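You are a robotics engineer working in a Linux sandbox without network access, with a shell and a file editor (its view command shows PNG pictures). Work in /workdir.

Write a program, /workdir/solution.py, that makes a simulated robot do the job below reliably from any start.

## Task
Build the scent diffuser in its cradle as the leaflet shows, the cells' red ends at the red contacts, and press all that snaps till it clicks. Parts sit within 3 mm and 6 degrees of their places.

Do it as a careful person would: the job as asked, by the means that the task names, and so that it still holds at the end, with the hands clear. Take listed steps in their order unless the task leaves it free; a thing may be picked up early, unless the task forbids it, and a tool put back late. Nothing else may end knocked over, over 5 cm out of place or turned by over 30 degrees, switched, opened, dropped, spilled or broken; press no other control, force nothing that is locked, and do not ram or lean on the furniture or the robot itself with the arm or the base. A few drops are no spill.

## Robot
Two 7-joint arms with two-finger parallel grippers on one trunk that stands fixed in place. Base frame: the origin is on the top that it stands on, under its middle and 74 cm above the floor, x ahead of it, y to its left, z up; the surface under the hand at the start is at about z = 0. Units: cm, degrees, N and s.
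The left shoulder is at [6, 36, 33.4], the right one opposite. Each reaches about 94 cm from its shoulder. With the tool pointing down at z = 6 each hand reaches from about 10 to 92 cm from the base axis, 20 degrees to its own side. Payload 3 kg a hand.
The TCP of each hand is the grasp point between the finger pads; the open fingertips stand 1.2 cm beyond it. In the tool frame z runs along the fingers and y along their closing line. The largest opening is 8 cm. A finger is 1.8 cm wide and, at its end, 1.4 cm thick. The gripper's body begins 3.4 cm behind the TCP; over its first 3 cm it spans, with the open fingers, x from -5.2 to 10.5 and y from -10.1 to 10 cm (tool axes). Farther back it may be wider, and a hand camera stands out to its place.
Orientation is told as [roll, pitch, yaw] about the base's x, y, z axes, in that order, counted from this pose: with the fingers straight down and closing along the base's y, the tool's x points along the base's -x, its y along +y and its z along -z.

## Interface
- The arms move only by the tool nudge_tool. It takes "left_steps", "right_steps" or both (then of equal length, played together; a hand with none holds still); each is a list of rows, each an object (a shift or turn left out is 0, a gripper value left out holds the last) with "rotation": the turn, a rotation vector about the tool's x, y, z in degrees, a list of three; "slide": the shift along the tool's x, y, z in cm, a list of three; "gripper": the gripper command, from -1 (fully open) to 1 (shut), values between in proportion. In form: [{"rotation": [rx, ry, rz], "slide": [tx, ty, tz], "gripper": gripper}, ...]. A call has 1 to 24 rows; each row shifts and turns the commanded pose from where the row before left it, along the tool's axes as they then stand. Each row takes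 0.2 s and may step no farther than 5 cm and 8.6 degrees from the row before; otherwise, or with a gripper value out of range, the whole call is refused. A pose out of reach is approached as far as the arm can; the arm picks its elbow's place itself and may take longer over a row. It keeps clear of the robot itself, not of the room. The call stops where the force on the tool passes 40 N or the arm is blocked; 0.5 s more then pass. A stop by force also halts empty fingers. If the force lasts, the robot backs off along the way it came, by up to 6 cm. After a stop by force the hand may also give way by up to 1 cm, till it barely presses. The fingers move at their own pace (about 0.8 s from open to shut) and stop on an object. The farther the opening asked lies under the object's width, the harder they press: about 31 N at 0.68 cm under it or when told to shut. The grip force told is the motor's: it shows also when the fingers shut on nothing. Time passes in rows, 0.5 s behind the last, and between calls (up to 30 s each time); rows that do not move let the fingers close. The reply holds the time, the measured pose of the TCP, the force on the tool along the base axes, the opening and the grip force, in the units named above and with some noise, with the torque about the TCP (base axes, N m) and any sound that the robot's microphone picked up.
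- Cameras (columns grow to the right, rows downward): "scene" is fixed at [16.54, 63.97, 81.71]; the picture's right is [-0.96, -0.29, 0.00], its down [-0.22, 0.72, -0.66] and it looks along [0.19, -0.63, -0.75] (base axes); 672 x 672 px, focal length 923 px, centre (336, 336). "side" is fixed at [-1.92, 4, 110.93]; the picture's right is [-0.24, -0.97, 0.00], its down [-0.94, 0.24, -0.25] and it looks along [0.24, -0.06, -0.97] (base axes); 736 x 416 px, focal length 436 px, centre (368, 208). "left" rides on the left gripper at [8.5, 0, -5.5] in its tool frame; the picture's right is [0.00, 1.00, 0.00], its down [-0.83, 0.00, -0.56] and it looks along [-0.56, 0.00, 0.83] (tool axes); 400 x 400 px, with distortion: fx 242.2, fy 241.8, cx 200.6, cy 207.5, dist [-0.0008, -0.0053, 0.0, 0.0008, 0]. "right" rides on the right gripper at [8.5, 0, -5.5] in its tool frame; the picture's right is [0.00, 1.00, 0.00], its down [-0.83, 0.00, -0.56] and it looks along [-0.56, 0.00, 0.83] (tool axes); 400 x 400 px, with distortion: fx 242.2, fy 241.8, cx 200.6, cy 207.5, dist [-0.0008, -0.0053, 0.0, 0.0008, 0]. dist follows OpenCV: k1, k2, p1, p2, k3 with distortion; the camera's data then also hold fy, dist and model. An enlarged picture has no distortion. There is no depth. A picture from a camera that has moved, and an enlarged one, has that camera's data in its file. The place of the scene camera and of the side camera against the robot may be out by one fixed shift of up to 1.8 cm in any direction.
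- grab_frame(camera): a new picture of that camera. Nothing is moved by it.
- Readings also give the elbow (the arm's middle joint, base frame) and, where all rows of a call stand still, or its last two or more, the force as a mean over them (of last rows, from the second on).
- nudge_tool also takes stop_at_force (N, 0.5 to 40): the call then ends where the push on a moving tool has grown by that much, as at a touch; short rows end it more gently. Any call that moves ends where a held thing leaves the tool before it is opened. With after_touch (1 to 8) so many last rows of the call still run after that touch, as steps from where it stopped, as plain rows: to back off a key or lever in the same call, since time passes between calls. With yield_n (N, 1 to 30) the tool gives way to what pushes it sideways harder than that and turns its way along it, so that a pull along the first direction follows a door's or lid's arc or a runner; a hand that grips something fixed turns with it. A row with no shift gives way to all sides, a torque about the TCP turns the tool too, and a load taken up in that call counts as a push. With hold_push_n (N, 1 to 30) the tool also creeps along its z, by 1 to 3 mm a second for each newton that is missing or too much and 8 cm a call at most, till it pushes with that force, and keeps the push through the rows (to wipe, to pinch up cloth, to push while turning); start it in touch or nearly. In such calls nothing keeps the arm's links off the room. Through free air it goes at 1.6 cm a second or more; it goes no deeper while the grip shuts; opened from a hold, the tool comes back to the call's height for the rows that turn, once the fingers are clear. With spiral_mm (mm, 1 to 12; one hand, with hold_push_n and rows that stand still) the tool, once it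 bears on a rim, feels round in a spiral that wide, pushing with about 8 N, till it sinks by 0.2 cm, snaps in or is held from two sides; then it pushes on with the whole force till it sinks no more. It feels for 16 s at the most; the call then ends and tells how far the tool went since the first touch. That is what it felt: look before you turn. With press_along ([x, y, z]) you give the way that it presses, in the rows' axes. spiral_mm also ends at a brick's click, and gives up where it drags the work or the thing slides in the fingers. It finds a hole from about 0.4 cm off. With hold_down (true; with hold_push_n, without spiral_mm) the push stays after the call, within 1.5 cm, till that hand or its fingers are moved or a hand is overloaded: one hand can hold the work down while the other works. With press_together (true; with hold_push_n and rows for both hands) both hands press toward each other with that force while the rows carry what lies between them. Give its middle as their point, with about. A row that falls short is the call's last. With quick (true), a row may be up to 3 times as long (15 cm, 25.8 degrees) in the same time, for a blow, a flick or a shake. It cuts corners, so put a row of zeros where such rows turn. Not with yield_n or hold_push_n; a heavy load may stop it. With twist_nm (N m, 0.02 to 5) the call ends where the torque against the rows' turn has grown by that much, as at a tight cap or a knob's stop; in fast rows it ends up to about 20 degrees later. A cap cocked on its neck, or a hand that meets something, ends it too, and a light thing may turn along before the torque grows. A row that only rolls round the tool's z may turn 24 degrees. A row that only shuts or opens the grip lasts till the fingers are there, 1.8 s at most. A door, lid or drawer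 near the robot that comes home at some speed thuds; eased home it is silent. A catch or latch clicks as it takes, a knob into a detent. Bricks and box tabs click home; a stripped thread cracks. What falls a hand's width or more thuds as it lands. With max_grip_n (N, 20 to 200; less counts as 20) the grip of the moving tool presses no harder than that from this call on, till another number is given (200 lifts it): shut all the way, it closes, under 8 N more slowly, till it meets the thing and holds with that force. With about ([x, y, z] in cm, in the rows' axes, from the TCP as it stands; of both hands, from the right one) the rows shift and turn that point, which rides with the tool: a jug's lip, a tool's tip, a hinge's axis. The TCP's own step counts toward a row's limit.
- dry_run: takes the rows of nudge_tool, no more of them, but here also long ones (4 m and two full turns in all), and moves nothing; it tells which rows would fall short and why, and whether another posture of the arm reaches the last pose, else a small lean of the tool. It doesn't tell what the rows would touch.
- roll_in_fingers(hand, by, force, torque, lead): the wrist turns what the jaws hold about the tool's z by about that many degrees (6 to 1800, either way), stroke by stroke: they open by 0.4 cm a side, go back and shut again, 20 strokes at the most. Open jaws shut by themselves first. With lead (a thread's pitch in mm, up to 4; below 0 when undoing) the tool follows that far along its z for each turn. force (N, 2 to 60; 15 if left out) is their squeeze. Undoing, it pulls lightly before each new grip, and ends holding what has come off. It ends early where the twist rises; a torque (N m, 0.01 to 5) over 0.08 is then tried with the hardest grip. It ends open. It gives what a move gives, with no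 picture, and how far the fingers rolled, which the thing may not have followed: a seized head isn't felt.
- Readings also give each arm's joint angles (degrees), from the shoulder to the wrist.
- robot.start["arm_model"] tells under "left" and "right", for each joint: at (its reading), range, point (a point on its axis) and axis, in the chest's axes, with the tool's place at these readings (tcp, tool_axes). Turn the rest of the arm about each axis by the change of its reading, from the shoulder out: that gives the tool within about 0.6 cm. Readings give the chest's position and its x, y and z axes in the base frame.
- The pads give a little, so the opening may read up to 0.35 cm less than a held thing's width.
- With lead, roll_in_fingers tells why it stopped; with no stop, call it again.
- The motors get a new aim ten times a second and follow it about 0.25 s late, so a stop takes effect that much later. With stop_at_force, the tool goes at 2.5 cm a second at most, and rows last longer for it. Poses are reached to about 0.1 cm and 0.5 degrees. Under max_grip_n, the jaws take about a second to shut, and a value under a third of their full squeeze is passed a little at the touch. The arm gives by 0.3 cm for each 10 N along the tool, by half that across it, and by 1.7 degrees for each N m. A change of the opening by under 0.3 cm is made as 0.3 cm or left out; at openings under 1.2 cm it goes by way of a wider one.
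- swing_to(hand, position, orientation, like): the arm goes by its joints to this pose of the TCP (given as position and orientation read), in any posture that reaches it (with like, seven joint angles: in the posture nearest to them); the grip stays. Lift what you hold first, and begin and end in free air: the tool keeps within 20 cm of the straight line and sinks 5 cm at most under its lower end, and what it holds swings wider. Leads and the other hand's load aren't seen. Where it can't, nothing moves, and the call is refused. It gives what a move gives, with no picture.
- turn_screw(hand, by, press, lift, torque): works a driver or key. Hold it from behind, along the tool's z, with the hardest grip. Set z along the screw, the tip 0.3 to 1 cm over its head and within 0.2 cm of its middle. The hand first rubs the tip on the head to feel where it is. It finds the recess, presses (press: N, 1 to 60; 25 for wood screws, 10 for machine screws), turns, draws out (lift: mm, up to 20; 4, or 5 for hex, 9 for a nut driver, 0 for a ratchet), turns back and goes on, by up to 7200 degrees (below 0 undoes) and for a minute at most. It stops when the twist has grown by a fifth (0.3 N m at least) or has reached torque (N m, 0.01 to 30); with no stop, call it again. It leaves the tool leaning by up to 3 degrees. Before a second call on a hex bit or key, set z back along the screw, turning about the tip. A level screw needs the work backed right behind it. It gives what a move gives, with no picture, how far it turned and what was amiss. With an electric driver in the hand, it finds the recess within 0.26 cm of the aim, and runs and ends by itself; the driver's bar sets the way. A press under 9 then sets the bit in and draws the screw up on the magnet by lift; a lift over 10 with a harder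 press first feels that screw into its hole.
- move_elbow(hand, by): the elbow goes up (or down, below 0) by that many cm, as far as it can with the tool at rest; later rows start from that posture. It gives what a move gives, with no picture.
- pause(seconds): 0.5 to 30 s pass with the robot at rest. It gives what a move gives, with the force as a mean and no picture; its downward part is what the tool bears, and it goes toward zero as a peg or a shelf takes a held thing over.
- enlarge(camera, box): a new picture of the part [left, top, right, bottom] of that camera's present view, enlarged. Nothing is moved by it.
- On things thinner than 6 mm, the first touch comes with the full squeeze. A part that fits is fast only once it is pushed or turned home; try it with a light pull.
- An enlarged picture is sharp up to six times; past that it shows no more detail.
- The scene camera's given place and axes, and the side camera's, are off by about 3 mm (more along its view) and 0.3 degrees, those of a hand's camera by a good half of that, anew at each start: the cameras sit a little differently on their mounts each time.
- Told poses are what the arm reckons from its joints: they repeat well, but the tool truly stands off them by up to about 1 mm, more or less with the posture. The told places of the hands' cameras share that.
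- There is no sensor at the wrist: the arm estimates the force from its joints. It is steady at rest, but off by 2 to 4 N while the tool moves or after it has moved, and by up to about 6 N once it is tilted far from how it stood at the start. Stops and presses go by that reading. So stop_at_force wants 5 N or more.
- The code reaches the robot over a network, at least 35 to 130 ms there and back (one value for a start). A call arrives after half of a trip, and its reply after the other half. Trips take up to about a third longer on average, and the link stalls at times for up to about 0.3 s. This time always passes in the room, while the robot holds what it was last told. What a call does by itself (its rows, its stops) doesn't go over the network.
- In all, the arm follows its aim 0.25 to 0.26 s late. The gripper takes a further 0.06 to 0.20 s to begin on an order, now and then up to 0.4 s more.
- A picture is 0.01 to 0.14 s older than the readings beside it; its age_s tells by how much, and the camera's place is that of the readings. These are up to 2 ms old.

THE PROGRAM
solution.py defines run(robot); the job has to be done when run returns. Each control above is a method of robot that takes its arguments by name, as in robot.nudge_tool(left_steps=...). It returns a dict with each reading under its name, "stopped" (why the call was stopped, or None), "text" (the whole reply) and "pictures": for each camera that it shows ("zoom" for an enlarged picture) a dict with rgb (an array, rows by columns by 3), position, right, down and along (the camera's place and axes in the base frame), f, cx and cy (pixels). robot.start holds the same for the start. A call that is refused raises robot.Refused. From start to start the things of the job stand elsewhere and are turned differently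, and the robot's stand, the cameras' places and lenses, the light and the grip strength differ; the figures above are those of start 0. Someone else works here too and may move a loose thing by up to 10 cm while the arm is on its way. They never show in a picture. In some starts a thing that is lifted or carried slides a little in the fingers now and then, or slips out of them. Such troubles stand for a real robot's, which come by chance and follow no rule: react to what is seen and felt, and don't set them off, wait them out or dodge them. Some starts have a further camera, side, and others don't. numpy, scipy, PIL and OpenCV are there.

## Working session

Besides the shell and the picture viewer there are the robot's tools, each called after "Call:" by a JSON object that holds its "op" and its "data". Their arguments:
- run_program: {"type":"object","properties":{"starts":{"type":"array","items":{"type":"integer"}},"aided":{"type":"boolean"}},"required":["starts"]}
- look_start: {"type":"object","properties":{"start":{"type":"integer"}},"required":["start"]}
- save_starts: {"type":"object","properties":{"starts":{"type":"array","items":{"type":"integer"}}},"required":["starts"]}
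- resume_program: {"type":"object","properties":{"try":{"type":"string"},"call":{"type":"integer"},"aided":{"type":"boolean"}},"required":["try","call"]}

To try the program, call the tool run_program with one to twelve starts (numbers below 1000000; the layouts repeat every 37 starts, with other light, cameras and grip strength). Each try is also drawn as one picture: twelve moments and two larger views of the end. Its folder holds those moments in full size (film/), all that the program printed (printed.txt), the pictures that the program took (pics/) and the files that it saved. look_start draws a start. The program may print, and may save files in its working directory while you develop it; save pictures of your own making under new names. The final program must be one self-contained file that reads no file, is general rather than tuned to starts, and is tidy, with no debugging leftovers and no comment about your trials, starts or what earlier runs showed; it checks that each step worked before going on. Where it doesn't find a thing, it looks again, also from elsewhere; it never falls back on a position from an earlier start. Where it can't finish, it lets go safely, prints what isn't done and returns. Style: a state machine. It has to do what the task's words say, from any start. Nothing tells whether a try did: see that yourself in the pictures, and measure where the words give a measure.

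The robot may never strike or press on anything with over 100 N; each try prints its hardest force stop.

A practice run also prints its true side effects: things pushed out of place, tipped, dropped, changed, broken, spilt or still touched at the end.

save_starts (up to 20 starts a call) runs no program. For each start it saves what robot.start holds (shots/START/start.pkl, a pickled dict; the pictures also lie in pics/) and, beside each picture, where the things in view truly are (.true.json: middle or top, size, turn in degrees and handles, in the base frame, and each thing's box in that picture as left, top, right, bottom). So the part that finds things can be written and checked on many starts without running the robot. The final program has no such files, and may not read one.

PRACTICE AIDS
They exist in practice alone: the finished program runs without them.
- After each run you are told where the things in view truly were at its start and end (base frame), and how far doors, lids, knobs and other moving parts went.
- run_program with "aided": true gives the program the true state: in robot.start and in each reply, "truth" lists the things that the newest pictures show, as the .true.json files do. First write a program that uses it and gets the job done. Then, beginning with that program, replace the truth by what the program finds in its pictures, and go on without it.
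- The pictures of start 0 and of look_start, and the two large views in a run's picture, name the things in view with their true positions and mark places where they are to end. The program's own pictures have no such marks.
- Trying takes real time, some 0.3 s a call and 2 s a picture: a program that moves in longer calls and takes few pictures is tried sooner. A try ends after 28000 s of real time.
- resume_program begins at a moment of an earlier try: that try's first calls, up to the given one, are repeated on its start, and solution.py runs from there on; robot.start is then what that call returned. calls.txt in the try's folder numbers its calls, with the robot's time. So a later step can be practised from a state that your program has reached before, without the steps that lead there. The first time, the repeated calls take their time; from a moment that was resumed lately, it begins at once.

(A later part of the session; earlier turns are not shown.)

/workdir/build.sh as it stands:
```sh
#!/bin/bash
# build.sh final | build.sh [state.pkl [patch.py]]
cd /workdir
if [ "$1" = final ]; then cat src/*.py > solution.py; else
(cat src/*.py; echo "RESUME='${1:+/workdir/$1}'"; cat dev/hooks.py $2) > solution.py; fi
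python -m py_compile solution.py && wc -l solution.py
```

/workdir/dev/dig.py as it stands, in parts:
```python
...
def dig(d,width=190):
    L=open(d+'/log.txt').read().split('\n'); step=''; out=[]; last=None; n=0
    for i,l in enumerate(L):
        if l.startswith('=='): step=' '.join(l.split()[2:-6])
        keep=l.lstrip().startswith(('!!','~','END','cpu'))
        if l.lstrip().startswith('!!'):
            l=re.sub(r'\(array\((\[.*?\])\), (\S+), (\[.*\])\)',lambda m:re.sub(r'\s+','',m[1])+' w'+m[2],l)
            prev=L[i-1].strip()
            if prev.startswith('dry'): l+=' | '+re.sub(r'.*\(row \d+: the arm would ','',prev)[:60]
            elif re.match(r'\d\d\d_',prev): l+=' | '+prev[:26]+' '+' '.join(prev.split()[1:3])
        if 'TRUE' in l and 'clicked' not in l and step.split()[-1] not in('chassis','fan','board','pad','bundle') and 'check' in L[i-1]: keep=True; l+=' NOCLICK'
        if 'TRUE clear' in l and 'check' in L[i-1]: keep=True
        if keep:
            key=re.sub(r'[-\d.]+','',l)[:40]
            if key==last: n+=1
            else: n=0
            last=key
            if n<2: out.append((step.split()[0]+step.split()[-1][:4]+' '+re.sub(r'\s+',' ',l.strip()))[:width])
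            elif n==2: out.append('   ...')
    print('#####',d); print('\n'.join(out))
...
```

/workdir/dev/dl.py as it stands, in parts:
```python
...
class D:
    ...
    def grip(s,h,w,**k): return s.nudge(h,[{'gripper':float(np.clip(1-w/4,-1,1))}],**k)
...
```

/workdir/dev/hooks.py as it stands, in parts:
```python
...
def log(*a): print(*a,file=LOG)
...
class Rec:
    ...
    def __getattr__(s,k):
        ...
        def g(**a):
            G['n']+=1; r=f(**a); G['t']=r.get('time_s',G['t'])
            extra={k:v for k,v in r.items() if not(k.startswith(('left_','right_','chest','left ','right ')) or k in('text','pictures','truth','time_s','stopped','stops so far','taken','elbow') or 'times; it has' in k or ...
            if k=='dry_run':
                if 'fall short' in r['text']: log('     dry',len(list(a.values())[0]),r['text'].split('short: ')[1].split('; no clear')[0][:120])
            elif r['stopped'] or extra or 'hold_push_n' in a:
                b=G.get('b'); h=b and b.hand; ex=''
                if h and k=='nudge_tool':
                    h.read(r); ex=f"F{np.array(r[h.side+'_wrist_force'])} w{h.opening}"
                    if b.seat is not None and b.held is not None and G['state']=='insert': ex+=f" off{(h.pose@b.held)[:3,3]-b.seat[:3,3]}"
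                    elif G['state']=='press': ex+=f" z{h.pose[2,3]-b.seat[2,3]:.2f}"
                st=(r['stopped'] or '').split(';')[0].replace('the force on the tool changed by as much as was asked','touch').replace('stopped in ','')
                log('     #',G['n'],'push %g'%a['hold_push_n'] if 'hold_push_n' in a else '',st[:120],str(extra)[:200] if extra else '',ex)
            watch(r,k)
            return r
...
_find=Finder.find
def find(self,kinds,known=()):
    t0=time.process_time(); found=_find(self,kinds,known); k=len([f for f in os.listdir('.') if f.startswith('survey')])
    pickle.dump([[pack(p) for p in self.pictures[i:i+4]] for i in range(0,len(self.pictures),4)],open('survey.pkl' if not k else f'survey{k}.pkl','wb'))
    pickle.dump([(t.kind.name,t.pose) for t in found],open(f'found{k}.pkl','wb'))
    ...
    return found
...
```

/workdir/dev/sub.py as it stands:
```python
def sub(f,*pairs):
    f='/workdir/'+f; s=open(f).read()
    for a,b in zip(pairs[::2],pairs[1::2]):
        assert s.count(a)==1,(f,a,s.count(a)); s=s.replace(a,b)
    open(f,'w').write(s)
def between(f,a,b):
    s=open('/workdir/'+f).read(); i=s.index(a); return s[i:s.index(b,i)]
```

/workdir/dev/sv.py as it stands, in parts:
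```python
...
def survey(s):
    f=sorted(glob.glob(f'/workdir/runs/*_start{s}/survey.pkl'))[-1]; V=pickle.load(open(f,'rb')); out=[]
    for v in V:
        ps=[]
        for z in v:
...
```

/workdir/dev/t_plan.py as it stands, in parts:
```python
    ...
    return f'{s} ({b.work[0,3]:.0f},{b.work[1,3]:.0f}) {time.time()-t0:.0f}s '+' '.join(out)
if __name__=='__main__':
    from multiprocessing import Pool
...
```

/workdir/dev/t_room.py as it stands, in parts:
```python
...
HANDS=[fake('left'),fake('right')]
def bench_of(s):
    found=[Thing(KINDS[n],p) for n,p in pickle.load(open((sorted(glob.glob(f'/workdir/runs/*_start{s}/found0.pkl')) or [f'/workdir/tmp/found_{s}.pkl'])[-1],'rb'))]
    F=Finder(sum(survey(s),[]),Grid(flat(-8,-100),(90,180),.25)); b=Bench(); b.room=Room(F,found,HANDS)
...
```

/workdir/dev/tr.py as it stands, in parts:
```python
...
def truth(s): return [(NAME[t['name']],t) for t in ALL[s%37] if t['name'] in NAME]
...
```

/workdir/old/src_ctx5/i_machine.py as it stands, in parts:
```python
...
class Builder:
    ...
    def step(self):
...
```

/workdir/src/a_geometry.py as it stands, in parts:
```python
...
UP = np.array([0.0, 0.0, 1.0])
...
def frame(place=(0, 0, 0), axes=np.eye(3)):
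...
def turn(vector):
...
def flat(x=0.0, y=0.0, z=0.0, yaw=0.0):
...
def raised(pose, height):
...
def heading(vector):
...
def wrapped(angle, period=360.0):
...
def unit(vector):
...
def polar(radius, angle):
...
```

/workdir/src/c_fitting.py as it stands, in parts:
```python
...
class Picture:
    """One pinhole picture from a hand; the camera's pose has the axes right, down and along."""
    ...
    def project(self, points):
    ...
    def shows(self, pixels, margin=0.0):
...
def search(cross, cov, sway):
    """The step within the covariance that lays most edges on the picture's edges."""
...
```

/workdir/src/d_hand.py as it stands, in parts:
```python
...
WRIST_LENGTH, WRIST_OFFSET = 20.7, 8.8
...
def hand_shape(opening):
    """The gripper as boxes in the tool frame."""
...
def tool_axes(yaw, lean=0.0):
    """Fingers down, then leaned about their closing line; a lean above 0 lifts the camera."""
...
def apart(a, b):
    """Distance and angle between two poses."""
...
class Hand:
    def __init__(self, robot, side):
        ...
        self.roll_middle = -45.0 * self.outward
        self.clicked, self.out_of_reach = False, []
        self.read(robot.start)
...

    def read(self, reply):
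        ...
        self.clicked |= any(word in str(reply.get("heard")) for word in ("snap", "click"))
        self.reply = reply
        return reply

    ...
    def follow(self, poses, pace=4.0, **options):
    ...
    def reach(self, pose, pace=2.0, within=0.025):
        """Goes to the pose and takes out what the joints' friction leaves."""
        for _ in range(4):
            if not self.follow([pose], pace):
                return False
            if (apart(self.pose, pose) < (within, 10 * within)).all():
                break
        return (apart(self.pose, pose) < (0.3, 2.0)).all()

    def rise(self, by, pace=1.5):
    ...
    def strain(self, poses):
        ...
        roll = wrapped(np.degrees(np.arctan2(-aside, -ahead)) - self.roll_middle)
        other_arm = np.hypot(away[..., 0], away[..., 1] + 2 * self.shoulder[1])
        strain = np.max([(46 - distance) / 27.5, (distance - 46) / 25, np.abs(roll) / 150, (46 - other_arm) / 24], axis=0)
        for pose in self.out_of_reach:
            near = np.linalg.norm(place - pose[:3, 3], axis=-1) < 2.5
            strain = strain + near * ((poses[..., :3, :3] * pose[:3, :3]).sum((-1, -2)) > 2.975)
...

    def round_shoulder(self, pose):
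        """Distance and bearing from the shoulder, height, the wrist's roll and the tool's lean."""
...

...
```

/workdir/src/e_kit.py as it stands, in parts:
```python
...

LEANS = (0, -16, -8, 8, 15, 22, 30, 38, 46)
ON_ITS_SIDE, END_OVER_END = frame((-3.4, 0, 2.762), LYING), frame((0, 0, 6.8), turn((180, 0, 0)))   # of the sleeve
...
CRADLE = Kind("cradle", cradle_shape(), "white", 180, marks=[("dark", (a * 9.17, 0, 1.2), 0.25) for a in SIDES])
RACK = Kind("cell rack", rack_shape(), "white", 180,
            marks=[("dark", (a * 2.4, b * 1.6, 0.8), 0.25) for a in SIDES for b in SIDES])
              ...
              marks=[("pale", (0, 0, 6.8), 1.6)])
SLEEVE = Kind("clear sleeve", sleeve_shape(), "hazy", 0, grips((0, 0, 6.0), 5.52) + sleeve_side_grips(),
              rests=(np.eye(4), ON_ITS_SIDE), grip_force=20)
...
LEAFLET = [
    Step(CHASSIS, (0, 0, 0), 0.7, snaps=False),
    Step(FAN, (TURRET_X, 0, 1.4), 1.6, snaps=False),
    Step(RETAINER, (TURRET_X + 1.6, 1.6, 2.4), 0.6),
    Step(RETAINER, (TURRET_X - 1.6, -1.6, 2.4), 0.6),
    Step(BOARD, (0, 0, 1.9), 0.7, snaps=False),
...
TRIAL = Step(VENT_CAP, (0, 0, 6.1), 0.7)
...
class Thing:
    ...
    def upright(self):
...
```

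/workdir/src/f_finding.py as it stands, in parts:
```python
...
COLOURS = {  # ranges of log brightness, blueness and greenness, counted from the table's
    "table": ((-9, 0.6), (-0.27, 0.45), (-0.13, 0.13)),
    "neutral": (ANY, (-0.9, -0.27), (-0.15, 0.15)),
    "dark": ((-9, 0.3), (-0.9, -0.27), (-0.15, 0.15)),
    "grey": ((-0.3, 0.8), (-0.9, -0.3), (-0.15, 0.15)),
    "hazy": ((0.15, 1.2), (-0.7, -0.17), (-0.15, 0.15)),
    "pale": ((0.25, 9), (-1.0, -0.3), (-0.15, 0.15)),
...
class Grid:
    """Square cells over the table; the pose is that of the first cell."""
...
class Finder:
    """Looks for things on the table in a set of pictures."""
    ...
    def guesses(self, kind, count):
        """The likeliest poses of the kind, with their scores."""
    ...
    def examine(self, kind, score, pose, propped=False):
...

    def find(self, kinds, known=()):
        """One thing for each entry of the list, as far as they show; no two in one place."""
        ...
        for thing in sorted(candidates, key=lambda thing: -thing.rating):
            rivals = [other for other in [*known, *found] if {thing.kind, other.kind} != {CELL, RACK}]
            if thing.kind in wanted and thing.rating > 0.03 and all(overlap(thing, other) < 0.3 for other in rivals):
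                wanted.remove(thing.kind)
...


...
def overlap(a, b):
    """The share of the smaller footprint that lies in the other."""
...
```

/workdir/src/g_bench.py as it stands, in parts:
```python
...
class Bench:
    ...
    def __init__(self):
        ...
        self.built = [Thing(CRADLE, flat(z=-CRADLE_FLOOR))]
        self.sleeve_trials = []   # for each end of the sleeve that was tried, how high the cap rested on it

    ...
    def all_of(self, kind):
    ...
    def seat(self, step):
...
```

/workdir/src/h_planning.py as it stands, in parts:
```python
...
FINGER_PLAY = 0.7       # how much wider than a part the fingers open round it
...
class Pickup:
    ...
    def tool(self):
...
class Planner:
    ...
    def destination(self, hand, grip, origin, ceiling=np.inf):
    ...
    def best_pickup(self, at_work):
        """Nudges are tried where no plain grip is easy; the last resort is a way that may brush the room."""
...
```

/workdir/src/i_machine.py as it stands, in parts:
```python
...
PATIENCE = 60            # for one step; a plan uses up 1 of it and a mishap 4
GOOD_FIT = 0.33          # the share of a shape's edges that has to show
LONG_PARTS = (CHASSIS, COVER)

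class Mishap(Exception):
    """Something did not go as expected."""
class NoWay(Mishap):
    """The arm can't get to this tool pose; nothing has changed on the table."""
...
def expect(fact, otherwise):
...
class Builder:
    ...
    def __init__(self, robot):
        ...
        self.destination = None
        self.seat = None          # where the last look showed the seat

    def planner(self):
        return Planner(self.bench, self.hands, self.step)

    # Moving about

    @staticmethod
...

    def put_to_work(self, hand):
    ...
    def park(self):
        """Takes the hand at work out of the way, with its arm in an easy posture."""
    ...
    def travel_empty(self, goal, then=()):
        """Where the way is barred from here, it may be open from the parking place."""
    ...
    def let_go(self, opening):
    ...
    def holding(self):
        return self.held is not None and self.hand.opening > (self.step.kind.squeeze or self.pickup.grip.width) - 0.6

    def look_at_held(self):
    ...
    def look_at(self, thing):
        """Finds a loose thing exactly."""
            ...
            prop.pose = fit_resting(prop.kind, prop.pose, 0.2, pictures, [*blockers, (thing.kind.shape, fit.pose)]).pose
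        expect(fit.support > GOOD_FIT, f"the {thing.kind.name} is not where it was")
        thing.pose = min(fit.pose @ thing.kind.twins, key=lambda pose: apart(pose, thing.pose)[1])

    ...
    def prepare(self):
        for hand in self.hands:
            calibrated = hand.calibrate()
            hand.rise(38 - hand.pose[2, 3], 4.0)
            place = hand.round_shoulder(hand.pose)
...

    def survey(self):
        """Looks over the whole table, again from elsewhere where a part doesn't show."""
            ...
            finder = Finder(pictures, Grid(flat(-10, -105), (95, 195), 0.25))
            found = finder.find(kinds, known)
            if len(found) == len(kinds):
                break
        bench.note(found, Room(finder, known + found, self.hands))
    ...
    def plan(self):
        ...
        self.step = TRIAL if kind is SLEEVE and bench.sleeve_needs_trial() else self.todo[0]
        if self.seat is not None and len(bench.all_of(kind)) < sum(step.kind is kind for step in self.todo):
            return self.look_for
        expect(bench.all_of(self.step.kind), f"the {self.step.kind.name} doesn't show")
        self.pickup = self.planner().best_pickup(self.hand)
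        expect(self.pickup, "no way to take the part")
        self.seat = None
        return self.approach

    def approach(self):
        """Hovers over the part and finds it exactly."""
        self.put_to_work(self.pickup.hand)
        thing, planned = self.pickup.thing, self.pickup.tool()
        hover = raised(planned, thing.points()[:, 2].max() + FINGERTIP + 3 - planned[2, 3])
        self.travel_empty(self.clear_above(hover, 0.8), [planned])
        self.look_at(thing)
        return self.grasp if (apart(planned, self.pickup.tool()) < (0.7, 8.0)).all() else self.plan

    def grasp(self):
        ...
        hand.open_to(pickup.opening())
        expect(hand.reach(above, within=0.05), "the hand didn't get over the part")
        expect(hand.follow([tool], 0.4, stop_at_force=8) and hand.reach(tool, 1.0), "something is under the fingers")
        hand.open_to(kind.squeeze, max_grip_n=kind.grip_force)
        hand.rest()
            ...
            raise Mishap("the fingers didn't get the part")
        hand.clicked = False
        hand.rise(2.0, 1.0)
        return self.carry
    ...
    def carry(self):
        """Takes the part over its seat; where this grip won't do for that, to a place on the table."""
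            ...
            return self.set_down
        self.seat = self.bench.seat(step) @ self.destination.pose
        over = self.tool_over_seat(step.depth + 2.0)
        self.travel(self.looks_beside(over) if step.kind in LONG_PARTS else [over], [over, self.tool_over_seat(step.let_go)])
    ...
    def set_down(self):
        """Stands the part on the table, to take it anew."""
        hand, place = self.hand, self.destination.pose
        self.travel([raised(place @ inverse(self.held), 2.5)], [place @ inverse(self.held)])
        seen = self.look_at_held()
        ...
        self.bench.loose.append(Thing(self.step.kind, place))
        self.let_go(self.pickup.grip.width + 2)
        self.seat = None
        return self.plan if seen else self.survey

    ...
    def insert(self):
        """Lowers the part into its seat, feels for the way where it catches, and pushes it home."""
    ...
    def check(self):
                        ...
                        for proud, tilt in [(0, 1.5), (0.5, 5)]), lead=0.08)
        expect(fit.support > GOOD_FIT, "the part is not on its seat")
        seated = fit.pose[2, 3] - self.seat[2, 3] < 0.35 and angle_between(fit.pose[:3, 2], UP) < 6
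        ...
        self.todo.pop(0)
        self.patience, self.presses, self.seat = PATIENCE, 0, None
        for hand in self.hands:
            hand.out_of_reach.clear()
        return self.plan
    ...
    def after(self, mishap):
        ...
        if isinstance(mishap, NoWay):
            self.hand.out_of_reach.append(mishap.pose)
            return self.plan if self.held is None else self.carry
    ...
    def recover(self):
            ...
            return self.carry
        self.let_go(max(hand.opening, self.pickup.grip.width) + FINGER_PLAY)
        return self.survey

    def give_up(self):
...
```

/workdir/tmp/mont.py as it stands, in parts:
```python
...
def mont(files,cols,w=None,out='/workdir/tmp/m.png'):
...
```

View /workdir/runs/030_start42/film.png

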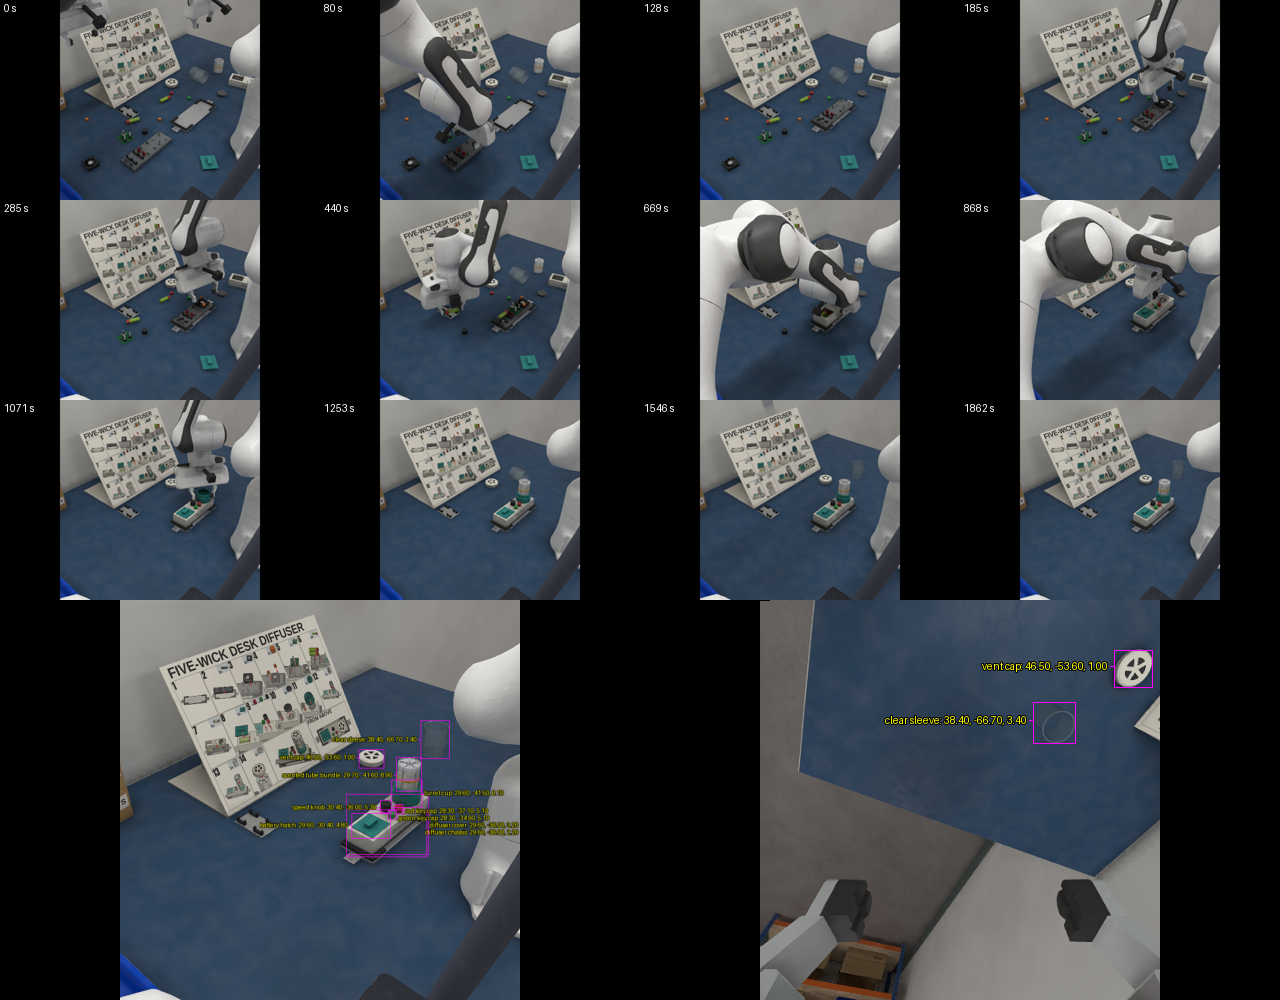

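```bash
cd /workdir && python - <<'E'
import re,glob,numpy as np
n=0
for d in sorted(glob.glob('runs/030*')+glob.glob('runs/029*')):
    plan=''
    for l in open(d+'/log.txt'):
        if l.startswith('  plan'): plan=re.sub(r'\s+',' ',l.strip())[5:].split(' final')[0]
        if l.startswith('  carry cost'):
            q=np.array(eval(l[l.rindex('['):])); n+=1
            if abs(q[1])>62 or abs(q[4])>70 or abs(q[2])>75 or abs(q[3])>168 or abs(q[6])>158: print(d[5:8],d[-2:],plan,q.round().astype(int).tolist())
print(n)
E
grep -l leant runs/0[23]*/log.txt; grep -h -o "arm was blocked ([^)]*)" runs/0[23]*/log.txt | sort | uniq -c
```

```text
029 50 sleeve left cost 3.9 at [ 58.89 -28.27 2.76] yaw -174 lean 54 [42, 77, 32, 53, -99, 64, -69]
029 56 cap right cost 1.2 at [ 24.74 -41.35 2.29] yaw -21 lean 30 [-59, 34, 52, 124, -76, 58, -48]
030 39 cup right cost 2.1 at [ 20.49 -34.44 1.98] yaw -36 lean 46 [-33, 11, 21, 170, 19, 44, 5]
030 39 sleeve left cost 1.4 at [ 40.47 -13.31 2.76] yaw -181 lean 46 [56, 35, 5, 118, -92, 40, -40]
030 42 chassis left cost 0.1 at [ 30.03 -10.49 1.35] yaw -90 lean 0 [56, 67, 18, 56, -20, 60, -17]
030 42 fan right cost 0.3 at [39.18 4.3 1.65] yaw 84 lean 22 [4, -3, -16, 169, -9, 35, -3]
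030 42 retainer right cost 0.2 at [57.31 -7.81 1.59] yaw -240 lean 15 [3, -3, -18, 171, -8, 27, 7]
030 42 board left cost 0.2 at [ 40.44 -10.58 1.55] yaw -184 lean 0 [46, 67, 41, 66, -43, 62, -91]
030 42 cell right cost 0.8 at [ 44. -36.2 1.94] yaw 81 lean 30 [-9, -2, 31, 170, -50, 36, -20]
030 42 cap right cost 0.7 at [ 44.76 -41.27 1.69] yaw -0 lean 30 [-9, -5, 0, 169, 15, 46, 8]
030 42 cap right cost 0.6 at [ 37.18 -43.14 1.69] yaw -0 lean 30 [-9, -7, 2, 171, 27, 44, 14]
030 42 knob left cost 0.1 at [ 36.72 -16.76 1.5 ] yaw -150 lean 0 [50, 62, 34, 66, -35, 62, 86]
030 42 pad right cost 0.5 at [ 28.84 -55.02 1.95] yaw -45 lean 22 [-26, -8, 14, 171, 5, 37, -2]
030 42 bundle right cost 0.3 at [ 39.84 -69.71 6.65] yaw -16 lean 22 [-22, -24, 14, 169, 1, 56, -12]
030 42 sleeve right cost 3.1 at [ 40.69 -57.86 2.76] yaw -186 lean 54 [38, -87, -126, 147, -161, 20, -131]
030 43 cover right cost 0.6 at [ 28.43 -50.49 2.59] yaw -38 lean 15 [-27, 5, -5, 168, 5, 22, 1]
030 43 cup right cost 0.2 at [ 35.34 -61.81 1.89] yaw -21 lean 15 [9, -7, 25, 169, -4, 32, -17]
030 44 sleeve left cost 2.1 at [ 36.47 -18.83 2.76] yaw -107 lean 46 [48, 68, 37, 64, -55, 103, -19]
030 49 chassis right cost 3.7 at [21.58 26.29 1.65] yaw 41 lean 38 [52, 67, 30, 64, -8, 87, 36]
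030 49 chassis right cost 3.7 at [21.58 26.29 1.65] yaw 41 lean 38 [57, 65, 22, 64, -1, 87, 32]
030 49 hatch left cost 0.4 at [31.93 50.69 2.22] yaw 24 lean 15 [22, -4, 14, 169, -25, 26, -30]
030 49 sleeve right cost 1.2 at [ 45.49 -13.04 5.54] yaw -260 lean 44 [25, 19, -5, 141, 80, 46, -150]
030 49 sleeve right cost 1.2 at [ 52.44 -23.7 5.56] yaw 80 lean 44 [-30, 24, 36, 139, 72, 30, -144]
030 56 sleeve right cost 1.2 at [ 45.47 -12.09 5.64] yaw -260 lean 44 [24, 19, -2, 140, 79, 45, -149]
030 56 sleeve right cost 1.5 at [ 45.88 -28.17 2.76] yaw -80 lean 46 [20, 24, -22, 141, 71, 58, 18]
030 57 chassis left cost 0.5 at [ 26.31 -19.31 1.35] yaw -188 lean 0 [64, 69, 1, 49, -2, 62, -24]
030 57 fan left cost 12.9 at [ 19.36 -35.77 1.98] yaw 1 lean 46 [51, 75, 34, 55, 10, 73, 63]
030 57 fan right cost 0.3 at [42. 4. 1.65] yaw 80 lean 22 [-10, -2, -2, 169, -8, 34, -4]
030 57 retainer right cost 0.2 at [ 44.53 -11.6 1.59] yaw -255 lean 15 [-11, -2, -5, 170, 1, 27, -2]
030 57 board left cost 0.2 at [29.45 -5.45 1.55] yaw -16 lean 0 [44, 70, 48, 64, -50, 66, -89]
030 57 cap left cost 0.1 at [46.5 -8.28 1.51] yaw -75 lean 8 [42, 73, 56, 61, -50, 76, -134]
030 57 knob left cost 0.1 at [ 48.46 -13.89 1.5 ] yaw -75 lean 0 [46, 65, 42, 66, -43, 64, 90]
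030 57 pad right cost 0.3 at [ 28.7 -72.46 1.95] yaw -15 lean 22 [-13, -9, 0, 172, 0, 36, 2]
030 57 cup right cost 0.4 at [ 37.87 -57.59 1.95] yaw 37 lean 22 [-14, -7, -2, 170, 12, 38, 9]
030 57 bundle right cost 0.3 at [ 39.77 -68.49 6.65] yaw -16 lean 22 [-10, -24, -1, 169, -5, 56, -6]
030 57 sleeve right cost 1.3 at [ 49.82 -73.96 2.76] yaw -261 lean 46 [-22, 34, -16, 122, -108, 24, -30]
030 57 sleeve right cost 1.1 at [ 48.95 -76.46 5.59] yaw -15 lean 44 [-67, 33, 25, 119, 123, 12, -154]
030 57 cap right cost 0.3 at [ 49.53 -41.07 2.16] yaw 8 lean 22 [-11, -26, -8, 168, 4, 59, 15]
030 65 hatch left cost 3.7 at [19.39 32.83 2.31] yaw -39 lean 46 [27, 9, -4, 170, -15, 46, -1]
200
runs/030_start42/log.txt
      1 arm was blocked (arm near the robot's body)
      2 arm was blocked (forearm on something outside)
```

```bash
cd /workdir/dev && cat > t_wrist.py <<'E'
from t_room import *
import re
def wrist(h,tool):
    z=tool[:3,2]; centre=tool[:3,3]-WRIST_LENGTH*z; x=np.zeros(3)
    for _ in range(2):
        back=h.shoulder-centre-WRIST_OFFSET*x; d=np.linalg.norm(back)
        bend=np.degrees(np.arccos(np.clip((d*d+39.3**2-32.7**2)/(2*d*39.3),-1,1)))
        e=turn(bend*unit(np.cross(back,UP)))@back; x=unit(e-e@z*z)
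    return x
R=[]
for d in sorted(glob.glob('/workdir/runs/030*')+glob.glob('/workdir/runs/029*')):
    for l in open(d+'/log.txt'):
        if l.startswith('  plan'):
            m=re.search(r'(left|right) cost \S+ at \[(.*)\] yaw (\S+) lean (\S+)',l); h=HANDS[m[1]=='right']; lean=float(m[4]); T=frame(list(map(float,m[2].split())),tool_axes(float(m[3]),lean))
        if l.startswith('  carry cost') and lean>25:
            q=np.array(eval(l[l.rindex('['):])); x=wrist(h,T); p=heading(x@T[:3,:3])
            real=T[:3,:3]@[*polar(1,q[6]),0]; zc=T[2,3]-WRIST_LENGTH*T[2,2]
            R.append(f"{d[-2:]} l{lean:.0f} q7 {q[6]:.0f}/{p:.0f} z {zc+8.8*real[2]:.0f}/{zc+8.8*x[2]:.0f}")
print(' | '.join(R))
E
python t_wrist.py
```

```text
48 l46 q7 -14/27 z 23/23 | 50 l54 q7 -69/-78 z 17/16 | 51 l46 q7 -31/26 z 23/23 | 53 l46 q7 23/-12 z 23/23 | 54 l46 q7 -5/18 z 23/23 | 55 l46 q7 -26/35 z 23/22 | 56 l46 q7 30/-38 z 23/22 | 56 l30 q7 -48/-1 z 23/25 | 59 l46 q7 -5/23 z 23/23 | 39 l46 q7 5/-4 z 23/23 | 39 l46 q7 -40/-51 z 22/21 | 39 l36 q7 -146/41 z 18/26 | 39 l46 q7 -8/23 z 23/23 | 42 l30 q7 2/-2 z 24/24 | 42 l30 q7 -20/33 z 24/24 | 42 l30 q7 8/4 z 24/24 | 42 l30 q7 14/5 z 24/24 | 42 l30 q7 6/-7 z 24/24 | 42 l54 q7 -131/-15 z 10/22 | 43 l30 q7 -10/53 z 24/23 | 43 l46 q7 -14/24 z 23/23 | 44 l46 q7 -19/-32 z 23/23 | 44 l44 q7 -71/-30 z 22/26 | 44 l46 q7 -8/22 z 23/23 | 49 l38 q7 36/-26 z 22/23 | 49 l38 q7 32/-26 z 23/23 | 49 l30 q7 -23/-72 z 25/22 | 49 l46 q7 -34/26 z 22/23 | 49 l44 q7 -150/32 z 15/26 | 49 l44 q7 10/32 z 26/26 | 49 l46 q7 30/-18 z 23/23 | 49 l44 q7 -144/32 z 15/26 | 49 l46 q7 24/-33 z 23/22 | 56 l30 q7 4/20 z 25/25 | 56 l46 q7 -16/25 z 23/23 | 56 l30 q7 -20/-1 z 24/25 | 56 l44 q7 -149/32 z 15/26 | 56 l46 q7 18/-29 z 23/23 | 56 l30 q7 7/-1 z 24/25 | 56 l30 q7 -5/-1 z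 25/25 | 57 l46 q7 63/58 z 19/20 | 57 l30 q7 1/-2 z 24/24 | 57 l46 q7 -30/48 z 23/21 | 57 l44 q7 -154/19 z 15/26 | 57 l46 q7 21/-32 z 23/23 | 65 l46 q7 -1/-3 z 23/23
```

```bash
cd /workdir/dev && ls ../runs/030_start*/survey*.pkl | sed 's/.*runs.//' | tr '\n' ' '; cat > t_up.py <<'E'
from tr import *
def load(f):
    return [Picture({**z,'rgb':cv2.imdecode(z['rgb'],1)},z['pose'],(hand_shape(8),z['tool'])) for v in pickle.load(open(f,'rb')) for z in v]
if __name__=='__main__':
    P=load('/workdir/runs/030_start42/survey4.pkl'); c=np.array([38.4,-66.7,3.4]); ims=[]
    for p in P:
        u,d=p.project(c)
        if p.shows(u,10):
            red,green,blue=np.log(p.soft+6).transpose(2,0,1); tone=np.dstack([(red+green+blue)/3,blue-red,green-(red+blue)/2])
            bl=(np.abs(tone[...,1]-.74)<.41)&(np.abs(tone[...,2])<.15); tone-=np.median(tone[bl],axis=0); w=int(16*p.f/d)
            cut=lambda im:cv2.getRectSubPix(im,(w,w),tuple(map(float,u)))
            ims+=[cut(np.clip(p.rgb[...,::-1]*2.,0,255).astype(np.uint8))]+[cv2.applyColorMap(cut(np.clip(128+s*tone[...,k],0,255).astype(np.uint8)),cv2.COLORMAP_JET) for k,s in((0,300),(1,-400))]
    mont(ims,6,200)
E
python t_up.py
```

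```text
030_start39/survey.pkl 030_start39/survey1.pkl 030_start39/survey2.pkl 030_start42/survey.pkl 030_start42/survey1.pkl 030_start42/survey10.pkl 030_start42/survey11.pkl 030_start42/survey12.pkl 030_start42/survey2.pkl 030_start42/survey3.pkl 030_start42/survey4.pkl 030_start42/survey5.pkl 030_start42/survey6.pkl 030_start42/survey7.pkl 030_start42/survey8.pkl 030_start42/survey9.pkl 030_start43/survey.pkl 030_start44/survey.pkl 030_start44/survey1.pkl 030_start49/survey.pkl 030_start49/survey1.pkl 030_start49/survey2.pkl 030_start56/survey.pkl 030_start57/survey.pkl 030_start57/survey1.pkl 030_start57/survey2.pkl 030_start65/survey.pkl 
```

View /workdir/tmp/m.png

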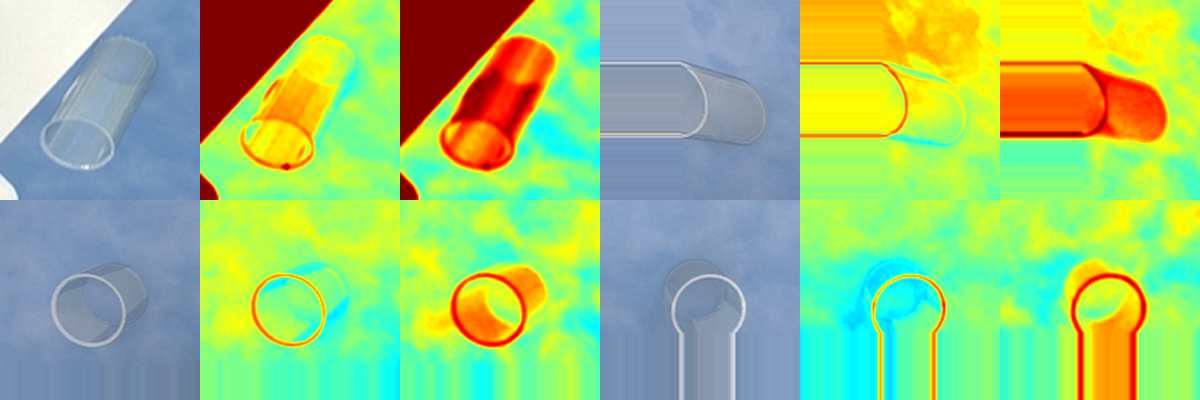

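```bash
cd /workdir/dev && cat > t_up2.py <<'E'
from t_up import *
import core,os
from multiprocessing import Pool
cv2.setNumThreads(1)
def one(f):
    s=int(f.split('_start')[1].split('/')[0]); F=Finder(load(f),Grid(flat(-10,-105),(95,195),.25)); out=[]
    true=np.array([38.4,-66.7]) if 'survey4' in f else np.array([t['centre'][:2] for n,t in truth(s) if n=='sleeve'][0])
    ff=f.replace('survey.pkl','found0.pkl').replace('survey4','found4'); K={k.name:k for k in [CRADLE,RACK]+[s.kind for s in LEAFLET]}
    others=[Thing(K[n],p) for n,p in pickle.load(open(ff,'rb')) if n!='clear sleeve'] if os.path.exists(ff) else []
    for sc,po in F.guesses(SLEEVE,4):
        t=F.examine(SLEEVE,sc,po); c=carry(t.pose,(0,0,3.4))
        if all(overlap(t,o)<.3 for o in others): out.append((np.linalg.norm(c[:2]-true)<1.5,t.rating,sc,c,t.upright()))
    g=max([o for o in out if o[0]],key=lambda o:o[1],default=None); b=max([o for o in out if not o[0] and np.linalg.norm(o[3][:2]-true)>4],key=lambda o:o[1],default=None)
    fm=lambda o:'-' if o is None else f"{o[1]:.2f}({o[2]:.2f}){'U' if o[4] else ''}"
    return f"{s}:{fm(g)}/{fm(b)}"
if __name__=='__main__':
    fs=['/workdir/runs/030_start42/survey4.pkl']+[sorted(glob.glob(f'/workdir/runs/*_start{s}/survey.pkl'))[-1] for s in STARTS]
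    for v in eval(sys.argv[1]):
        COLOURS['hazy']=v
        with Pool(2) as P: print(v,' '.join(P.map(one,fs,1)))
E
time python t_up2.py "[((0.15,1.2),(-0.7,-0.17),(-0.15,0.15)),((-0.2,0.6),(-0.45,-0.11),(-0.15,0.15))]"
```

```text
((0.15, 1.2), (-0.7, -0.17), (-0.15, 0.15)) 42:-/0.14(0.47) 39:0.48(0.90)/0.10(0.61)U 40:0.42(0.84)/0.20(0.68)U 41:0.38(0.77)/0.12(0.64)U 42:0.41(0.80)/- 43:0.45(0.82)/0.13(0.52) 44:0.38(0.78)/0.13(0.63)U 45:0.40(0.83)/0.19(0.72)U 46:0.38(0.83)/0.11(0.64)U 47:0.38(0.79)/0.20(0.64)U 48:0.41(0.81)/0.11(0.64)U 49:0.40(0.79)/- 50:0.33(0.66)/- 51:0.39(0.83)/0.11(0.64)U 52:0.43(0.88)/- 53:0.45(0.91)/0.12(0.65)U 54:0.33(0.78)/0.13(0.65)U 55:0.42(0.82)/- 56:0.38(0.79)/0.12(0.62)U 57:0.35(0.64)/0.13(0.48)U 58:0.44(0.82)/0.20(0.69)U 59:0.40(0.81)/- 60:0.29(0.79)/0.21(0.64)U 65:0.36(0.77)/0.20(0.64)U 66:0.36(0.78)/0.22(0.72)U
((-0.2, 0.6), (-0.45, -0.11), (-0.15, 0.15)) 42:0.19(0.47)U/0.06(0.41) 39:0.47(0.89)/- 40:0.31(0.63)/0.11(0.51)U 41:0.34(0.70)/0.06(0.39) 42:0.41(0.80)/0.07(0.42) 43:0.44(0.80)/- 44:0.35(0.70)/0.03(0.39) 45:0.36(0.74)/0.03(0.38)U 46:0.36(0.78)/- 47:0.37(0.77)/- 48:0.41(0.80)/0.01(0.41)U 49:0.40(0.79)/0.05(0.36) 50:0.32(0.62)/0.04(0.41)U 51:0.35(0.74)/0.03(0.37) 52:0.40(0.82)/- 53:0.36(0.73)/- 54:0.32(0.76)/0.04(0.43)U 55:0.40(0.78)/0.03(0.45) 56:0.35(0.74)/0.04(0.38)U 57:0.32(0.57)/0.07(0.37) 58:0.37(0.69)/0.05(0.42) 59:0.39(0.79)/0.07(0.36) 60:0.27(0.73)/0.06(0.39) 65:0.38(0.81)/0.06(0.43) 66:0.36(0.78)/-
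real	1m23.012s
user	2m38.930s
sys	0m1.122s
```

```bash
cd /workdir && grep -h "found 19" runs/029*/log.txt runs/030*/log.txt | awk '{print $(NF-1),$NF}' | sed 's/([^)]*)/ /g' | tr '\n' '|'; python - <<'E'
import sys; sys.path.insert(0,'dev')
from sub import *
sub('src/e_kit.py','LEANS = (0, -16, -8,','LEANS = (0, -27, -22, -16, -8,')
sub('src/d_hand.py',
'self.clicked, self.out_of_reach = False, []','self.clicked, self.dropped, self.shunned = False, False, []',
'''        self.reply = reply
''','''        self.dropped |= "left the tool" in str(reply.get("stopped"))
        self.reply = reply
''',
'''            if not self.follow([pose], pace):
                return False
            if (apart(self.pose, pose) < (within, 10 * within)).all():
                break
        return (apart(self.pose, pose) < (0.3, 2.0)).all()
''','''            if not self.follow([pose], pace) or (apart(self.pose, pose) < (within, 10 * within)).all():
                break
        return (apart(self.pose, pose) < (0.3, 2.0)).all()
''',
'''        other_arm = np.hypot(away[..., 0], away[..., 1] + 2 * self.shoulder[1])
        strain = np.max([(46 - distance) / 27.5, (distance - 46) / 25, np.abs(roll) / 150, (46 - other_arm) / 24], axis=0)
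        for pose in self.out_of_reach:
''','''        bearing = np.arctan2(*(place - self.shoulder).T[1::-1]).T
        twist = wrapped(np.degrees(np.arctan2(-y[..., 0], y[..., 1]) - bearing) - self.roll_middle)
        other_arm = np.hypot(away[..., 0], away[..., 1] + 2 * self.shoulder[1])
        strain = np.max([(46 - distance) / 27.5, (distance - 46) / 25, np.abs(roll) / 150, np.abs(twist) / 157,
                         (46 - other_arm) / 24], axis=0)
        for pose in self.shunned:
''',
'''    def round_shoulder(self, pose):''','''    def wrist_height(self, pose):
        """How high the forearm would end at this tool pose, with the wrist rolled as it is now."""
        roll = self.reply[f"{self.side}_joint angles"][6]
        return carry(pose, (*polar(WRIST_OFFSET, roll), -WRIST_LENGTH))[2]

    def round_shoulder(self, pose):''')
sub('src/f_finding.py',
'"hazy": ((0.15, 1.2), (-0.7, -0.17), (-0.15, 0.15)),','"hazy": ((-0.2, 0.6), (-0.45, -0.11), (-0.15, 0.15)),',
between('src/f_finding.py','    def find(self','            rivals ='),
'''    def find(self, kinds, known=(), earlier=(), missed=()):
        """One thing for each entry of the list, as far as they show; no two in one place.

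        The places of earlier things are looked at too; a place counts less where a close look has missed the thing.
        """
        candidates = []
        for kind in dict.fromkeys(kinds):
            guesses = self.guesses(kind, kinds.count(kind) + 3)
            least = max(0.04, 0.3 * guesses[kinds.count(kind) - 1][0])
            guesses += [(0.4, thing.pose) for thing in earlier if thing.kind is kind]
            candidates += [self.examine(kind, score, pose) for score, pose in guesses if score > least]
        candidates = [thing for thing in candidates if thing.rating > 0.03]
        for thing, miss in itertools.product(candidates, missed):
            if thing.kind is miss.kind and overlap(thing, miss) > 0.3:
                thing.rating *= 0.4
        wanted, found = list(kinds), []
        for thing in sorted(candidates, key=lambda thing: -thing.rating):
''',
'if thing.kind in wanted and thing.rating > 0.03 and all(','if thing.kind in wanted and all(')
sub('src/g_bench.py',
'''        self.sleeve_trials = []   # for''','''        self.missed = []          # things that a close look did not find at their places
        self.sleeve_trials = []   # for''')
sub('src/i_machine.py',
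'''        return self.held is not None and self.hand.opening > (self.step.kind.squeeze or self.pickup.grip.width) - 0.6
''','''        if self.held is None or self.hand.dropped:
            return False
        return self.hand.opening > (self.step.kind.squeeze or self.pickup.grip.width) - 0.6
''',
'''        expect(fit.support > GOOD_FIT, f"the {thing.kind.name} is not where it was")
''','''        if fit.support < GOOD_FIT:
            self.bench.missed.append(Thing(thing.kind, thing.pose))
            raise Mishap(f"the {thing.kind.name} is not where it was")
''',
'''            found = finder.find(kinds, known)
            if len(found) == len(kinds):
''','''            found = finder.find(kinds, known, bench.loose, bench.missed)
            if sum(thing.rating > SURE_RATING for thing in found) == len(kinds):
''',
'''LONG_PARTS = ''','''SURE_RATING = 0.12       # of a thing in a survey
LOWEST_WRIST = 14.0      # below this the forearm comes near the table
LONG_PARTS = ''',
'''        self.pickup = self.planner().best_pickup(self.hand)
        expect(self.pickup, "no way to take the part")
        self.seat = None
''','''        pickup = self.planner().best_pickup(self.hand)
        if pickup is None:
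            self.forget_shunned()
            raise Mishap("no way to take the part")
        self.pickup, self.seat = pickup, None
''',
'''    # Moving about
''','''    def forget_shunned(self):
        for hand in self.hands:
            hand.shunned.clear()

    # Moving about
''',
'''        for hand in self.hands:
            hand.out_of_reach.clear()
''','''        self.forget_shunned()
''',
'self.hand.out_of_reach.append','self.hand.shunned.append',
'''        self.look_at(thing)
        return self.grasp''','''        if self.hand.wrist_height(planned) < LOWEST_WRIST:
            self.park()
            raise NoWay(planned)
        self.look_at(thing)
        return self.grasp''',
'''        expect(hand.reach(above, within=0.05), "the hand didn't get over the part")
        expect(hand.follow([tool], 0.4, stop_at_force=8) and hand.reach(tool, 1.0), "something is under the fingers")
''','''        there = hand.reach(above, within=0.05)
        if there:
            hand.follow([tool], 0.4, stop_at_force=8)
            there = apart(hand.pose, tool)[0] < 0.3 and hand.reach(tool, 1.0)
        if not there:
            hand.shunned.append(tool)
            raise Mishap("the fingers didn't get round the part")
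        hand.clicked = hand.dropped = False
''',
'''        hand.clicked = False
        hand.rise(2.0, 1.0)''','''        hand.rise(2.0, 1.0)''',
'''        self.let_go(max(hand.opening, self.pickup.grip.width) + FINGER_PLAY)
        return self.survey
''','''        self.let_go(hand.opening if self.held is None else max(hand.opening, self.pickup.grip.width) + FINGER_PLAY)
        return self.survey
''')
sub('dev/hooks.py','def find(self,kinds,known=()):\n    t0=time.process_time(); found=_find(self,kinds,known)','def find(self,kinds,*more):\n    t0=time.process_time(); found=_find(self,kinds,*more)',
"'stops so far',","'stops so far','hardest press of base, trunk or arm so far',")
sub('dev/t_room.py','out_of_reach','shunned')
E
cd dev; python t_none.py "[(65,12)]" | tail -5; time python t_plan.py
```

```text
chassis 0.21 board 0.20|chassis 0.22 board 0.10|chassis 0.25 board 0.23|pad 0.23 board 0.15|cup 0.25 board 0.24|cell 0.25 board 0.19|chassis 0.22 board 0.20|chassis 0.25 board 0.18|chassis 0.31 board 0.20|cup 0.28 board 0.22|chassis 0.26 board 0.23|chassis 0.26 board 0.20|hatch 0.22 board 0.18|chassis 0.22 board 0.21|rack 0.13 cell 0.46|board 0.25 chassis 0.18|65 filter pad [ 13.2 -25.1   0. ] [ 0.  0. -0.] seatings [(0.2, 'r', 0), (0.3, 'l', 0), (1.7, 'r', 8)]
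    0.51 things 1.99 room 1.11 palm 2.0 strain 0.89 -262 46 0.0 4.0 -1 8 box 10
    0.41 things 2.92 room 1.01 palm 2.0 strain 0.83 -256 46 0.0 4.0 -1 -16 box 3
    0.32 things 3.0 room 0.92 palm 2.0 strain 0.84 -254 46 0.0 4.0 -1 16 box 3
    0.22 things 1.49 room 2.57 palm 1.2 strain 0.98 -128 27 0.0 4.0 -1 -8 box 7
39 (25,4) 31s 
40 (30,-46) 15s chas:l0/22d>6 cell:l3/27d>4 hatc:r5/30dn-2,0,0>2
41 (29,-6) 21s 
42 (30,-36) 16s slee:r0~,r1/46d~,Tr0>0,r1/44d~,r1/46d~,Tr0>0,r0/22d>2
43 (30,-16) 26s slee:r0~,r1/46d~,Tr0>0,r1/44d~,l1/46d~,Tr0>0,l0>0
44 (29,-6) 19s 
45 (29,14) 21s 
46 (30,-6) 22s 
47 (30,-26) 35s cap:l7/22dn2,-24,0>2 slee:r0~,r1/46d~,Tr0>0,l1/44d~,l1/46d~,Tr0>0,l0>1
48 (30,-6) 23s cove:l2/38dn0,16,0~,l0>0
49 (30,14) 18s 
50 (30,4) 20s 
51 (30,-6) 16s 
52 (30,-6) 25s slee:r0~,r1/46d~,Tr0>0,r1/44d~,r1/46d~,Tr0>0,r0>0
53 (25,-1) 31s 
54 (29,-6) 26s 
55 (30,4) 20s 
56 (30,-6) 21s slee:r0~,r1/46d~,Tr1/30d>2,r1/44d~,r2/46d~,Tr1/30d>2,r0>0
57 (29,-36) 16s fan:r13/46dn0,-24,0.3~,r0/22d>2
58 (30,14) 25s cell:l5/4dn0,0,0~,r0>1 slee:r0~,r1/46d~,Tr0>0,r1/44d~,l1/46d~,Tl0>0,l0>0
59 (30,4) 23s 
60 (30,4) 24s chas:r3/30dn0,-8,0>2 cell:l6/27d~,r0>0
65 (24,9) 97s reta:l2/8dn-2,8,0>2 pad:l4/27d>2
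66 (30,14) 28s 
real	5m49.454s
user	10m41.988s
sys	0m0.603s
```

```bash
cd /workdir && python - <<'E'
import sys; sys.path.insert(0,'dev')
from sub import *
sub('src/i_machine.py',
'''        if self.seat is not None and len(bench.all_of(kind)) < sum(step.kind is kind for step in self.todo):
            return self.look_for
''','''        on_table = sum(thing.rating > SURE_RATING for thing in bench.all_of(kind))
        if self.may_be_seated and on_table < sum(step.kind is kind for step in self.todo):
            return self.look_for
''',
'        self.pickup, self.seat = pickup, None\n','        self.pickup, self.may_be_seated = pickup, False\n',
'''        self.seat = None          # where the last look showed the seat
''','''        self.seat = None          # where the last look showed the seat
        self.may_be_seated = False
''',
'''        self.let_go(self.pickup.grip.width + 2)
        self.seat = None
''','''        self.let_go(self.pickup.grip.width + 2)
''',
'''        hand, place = self.hand, self.destination.pose
''','''        hand, place, self.may_be_seated = self.hand, self.destination.pose, False
''',
'''        self.seat = self.bench.seat(step) @ self.destination.pose
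''','''        self.seat, self.may_be_seated = self.bench.seat(step) @ self.destination.pose, step is not TRIAL
''',
'''        self.put_to_work(self.pickup.hand)
        self.travel_empty(raised(self.seat''','''        self.may_be_seated = False
        self.put_to_work(self.pickup.hand)
        self.travel_empty(raised(self.seat''',
'expect(fit.support > GOOD_FIT, "the part is not on its seat")','expect(hand.clicked or fit.support > GOOD_FIT, "the part is not on its seat")',
'self.patience, self.presses, self.seat = PATIENCE, 0, None','self.patience, self.presses, self.may_be_seated = PATIENCE, 0, False')
sub('dev/dig.py',"        if 'TRUE' in l and 'clicked' not","        if l.lstrip().startswith('~') and (('cell' in step and (' insert ' in l or ' press ' in l)) or ('set_down' in l and ' w7.' in l) or ('pad' in step and ' insert ' in l)) or l.startswith('cpu'): keep=False\n        if 'TRIAL' in l or 'leant' in l: keep=True\n        if 'TRUE' in l and 'clicked' not")
E
./build.sh
```

```text
2098 solution.py
```

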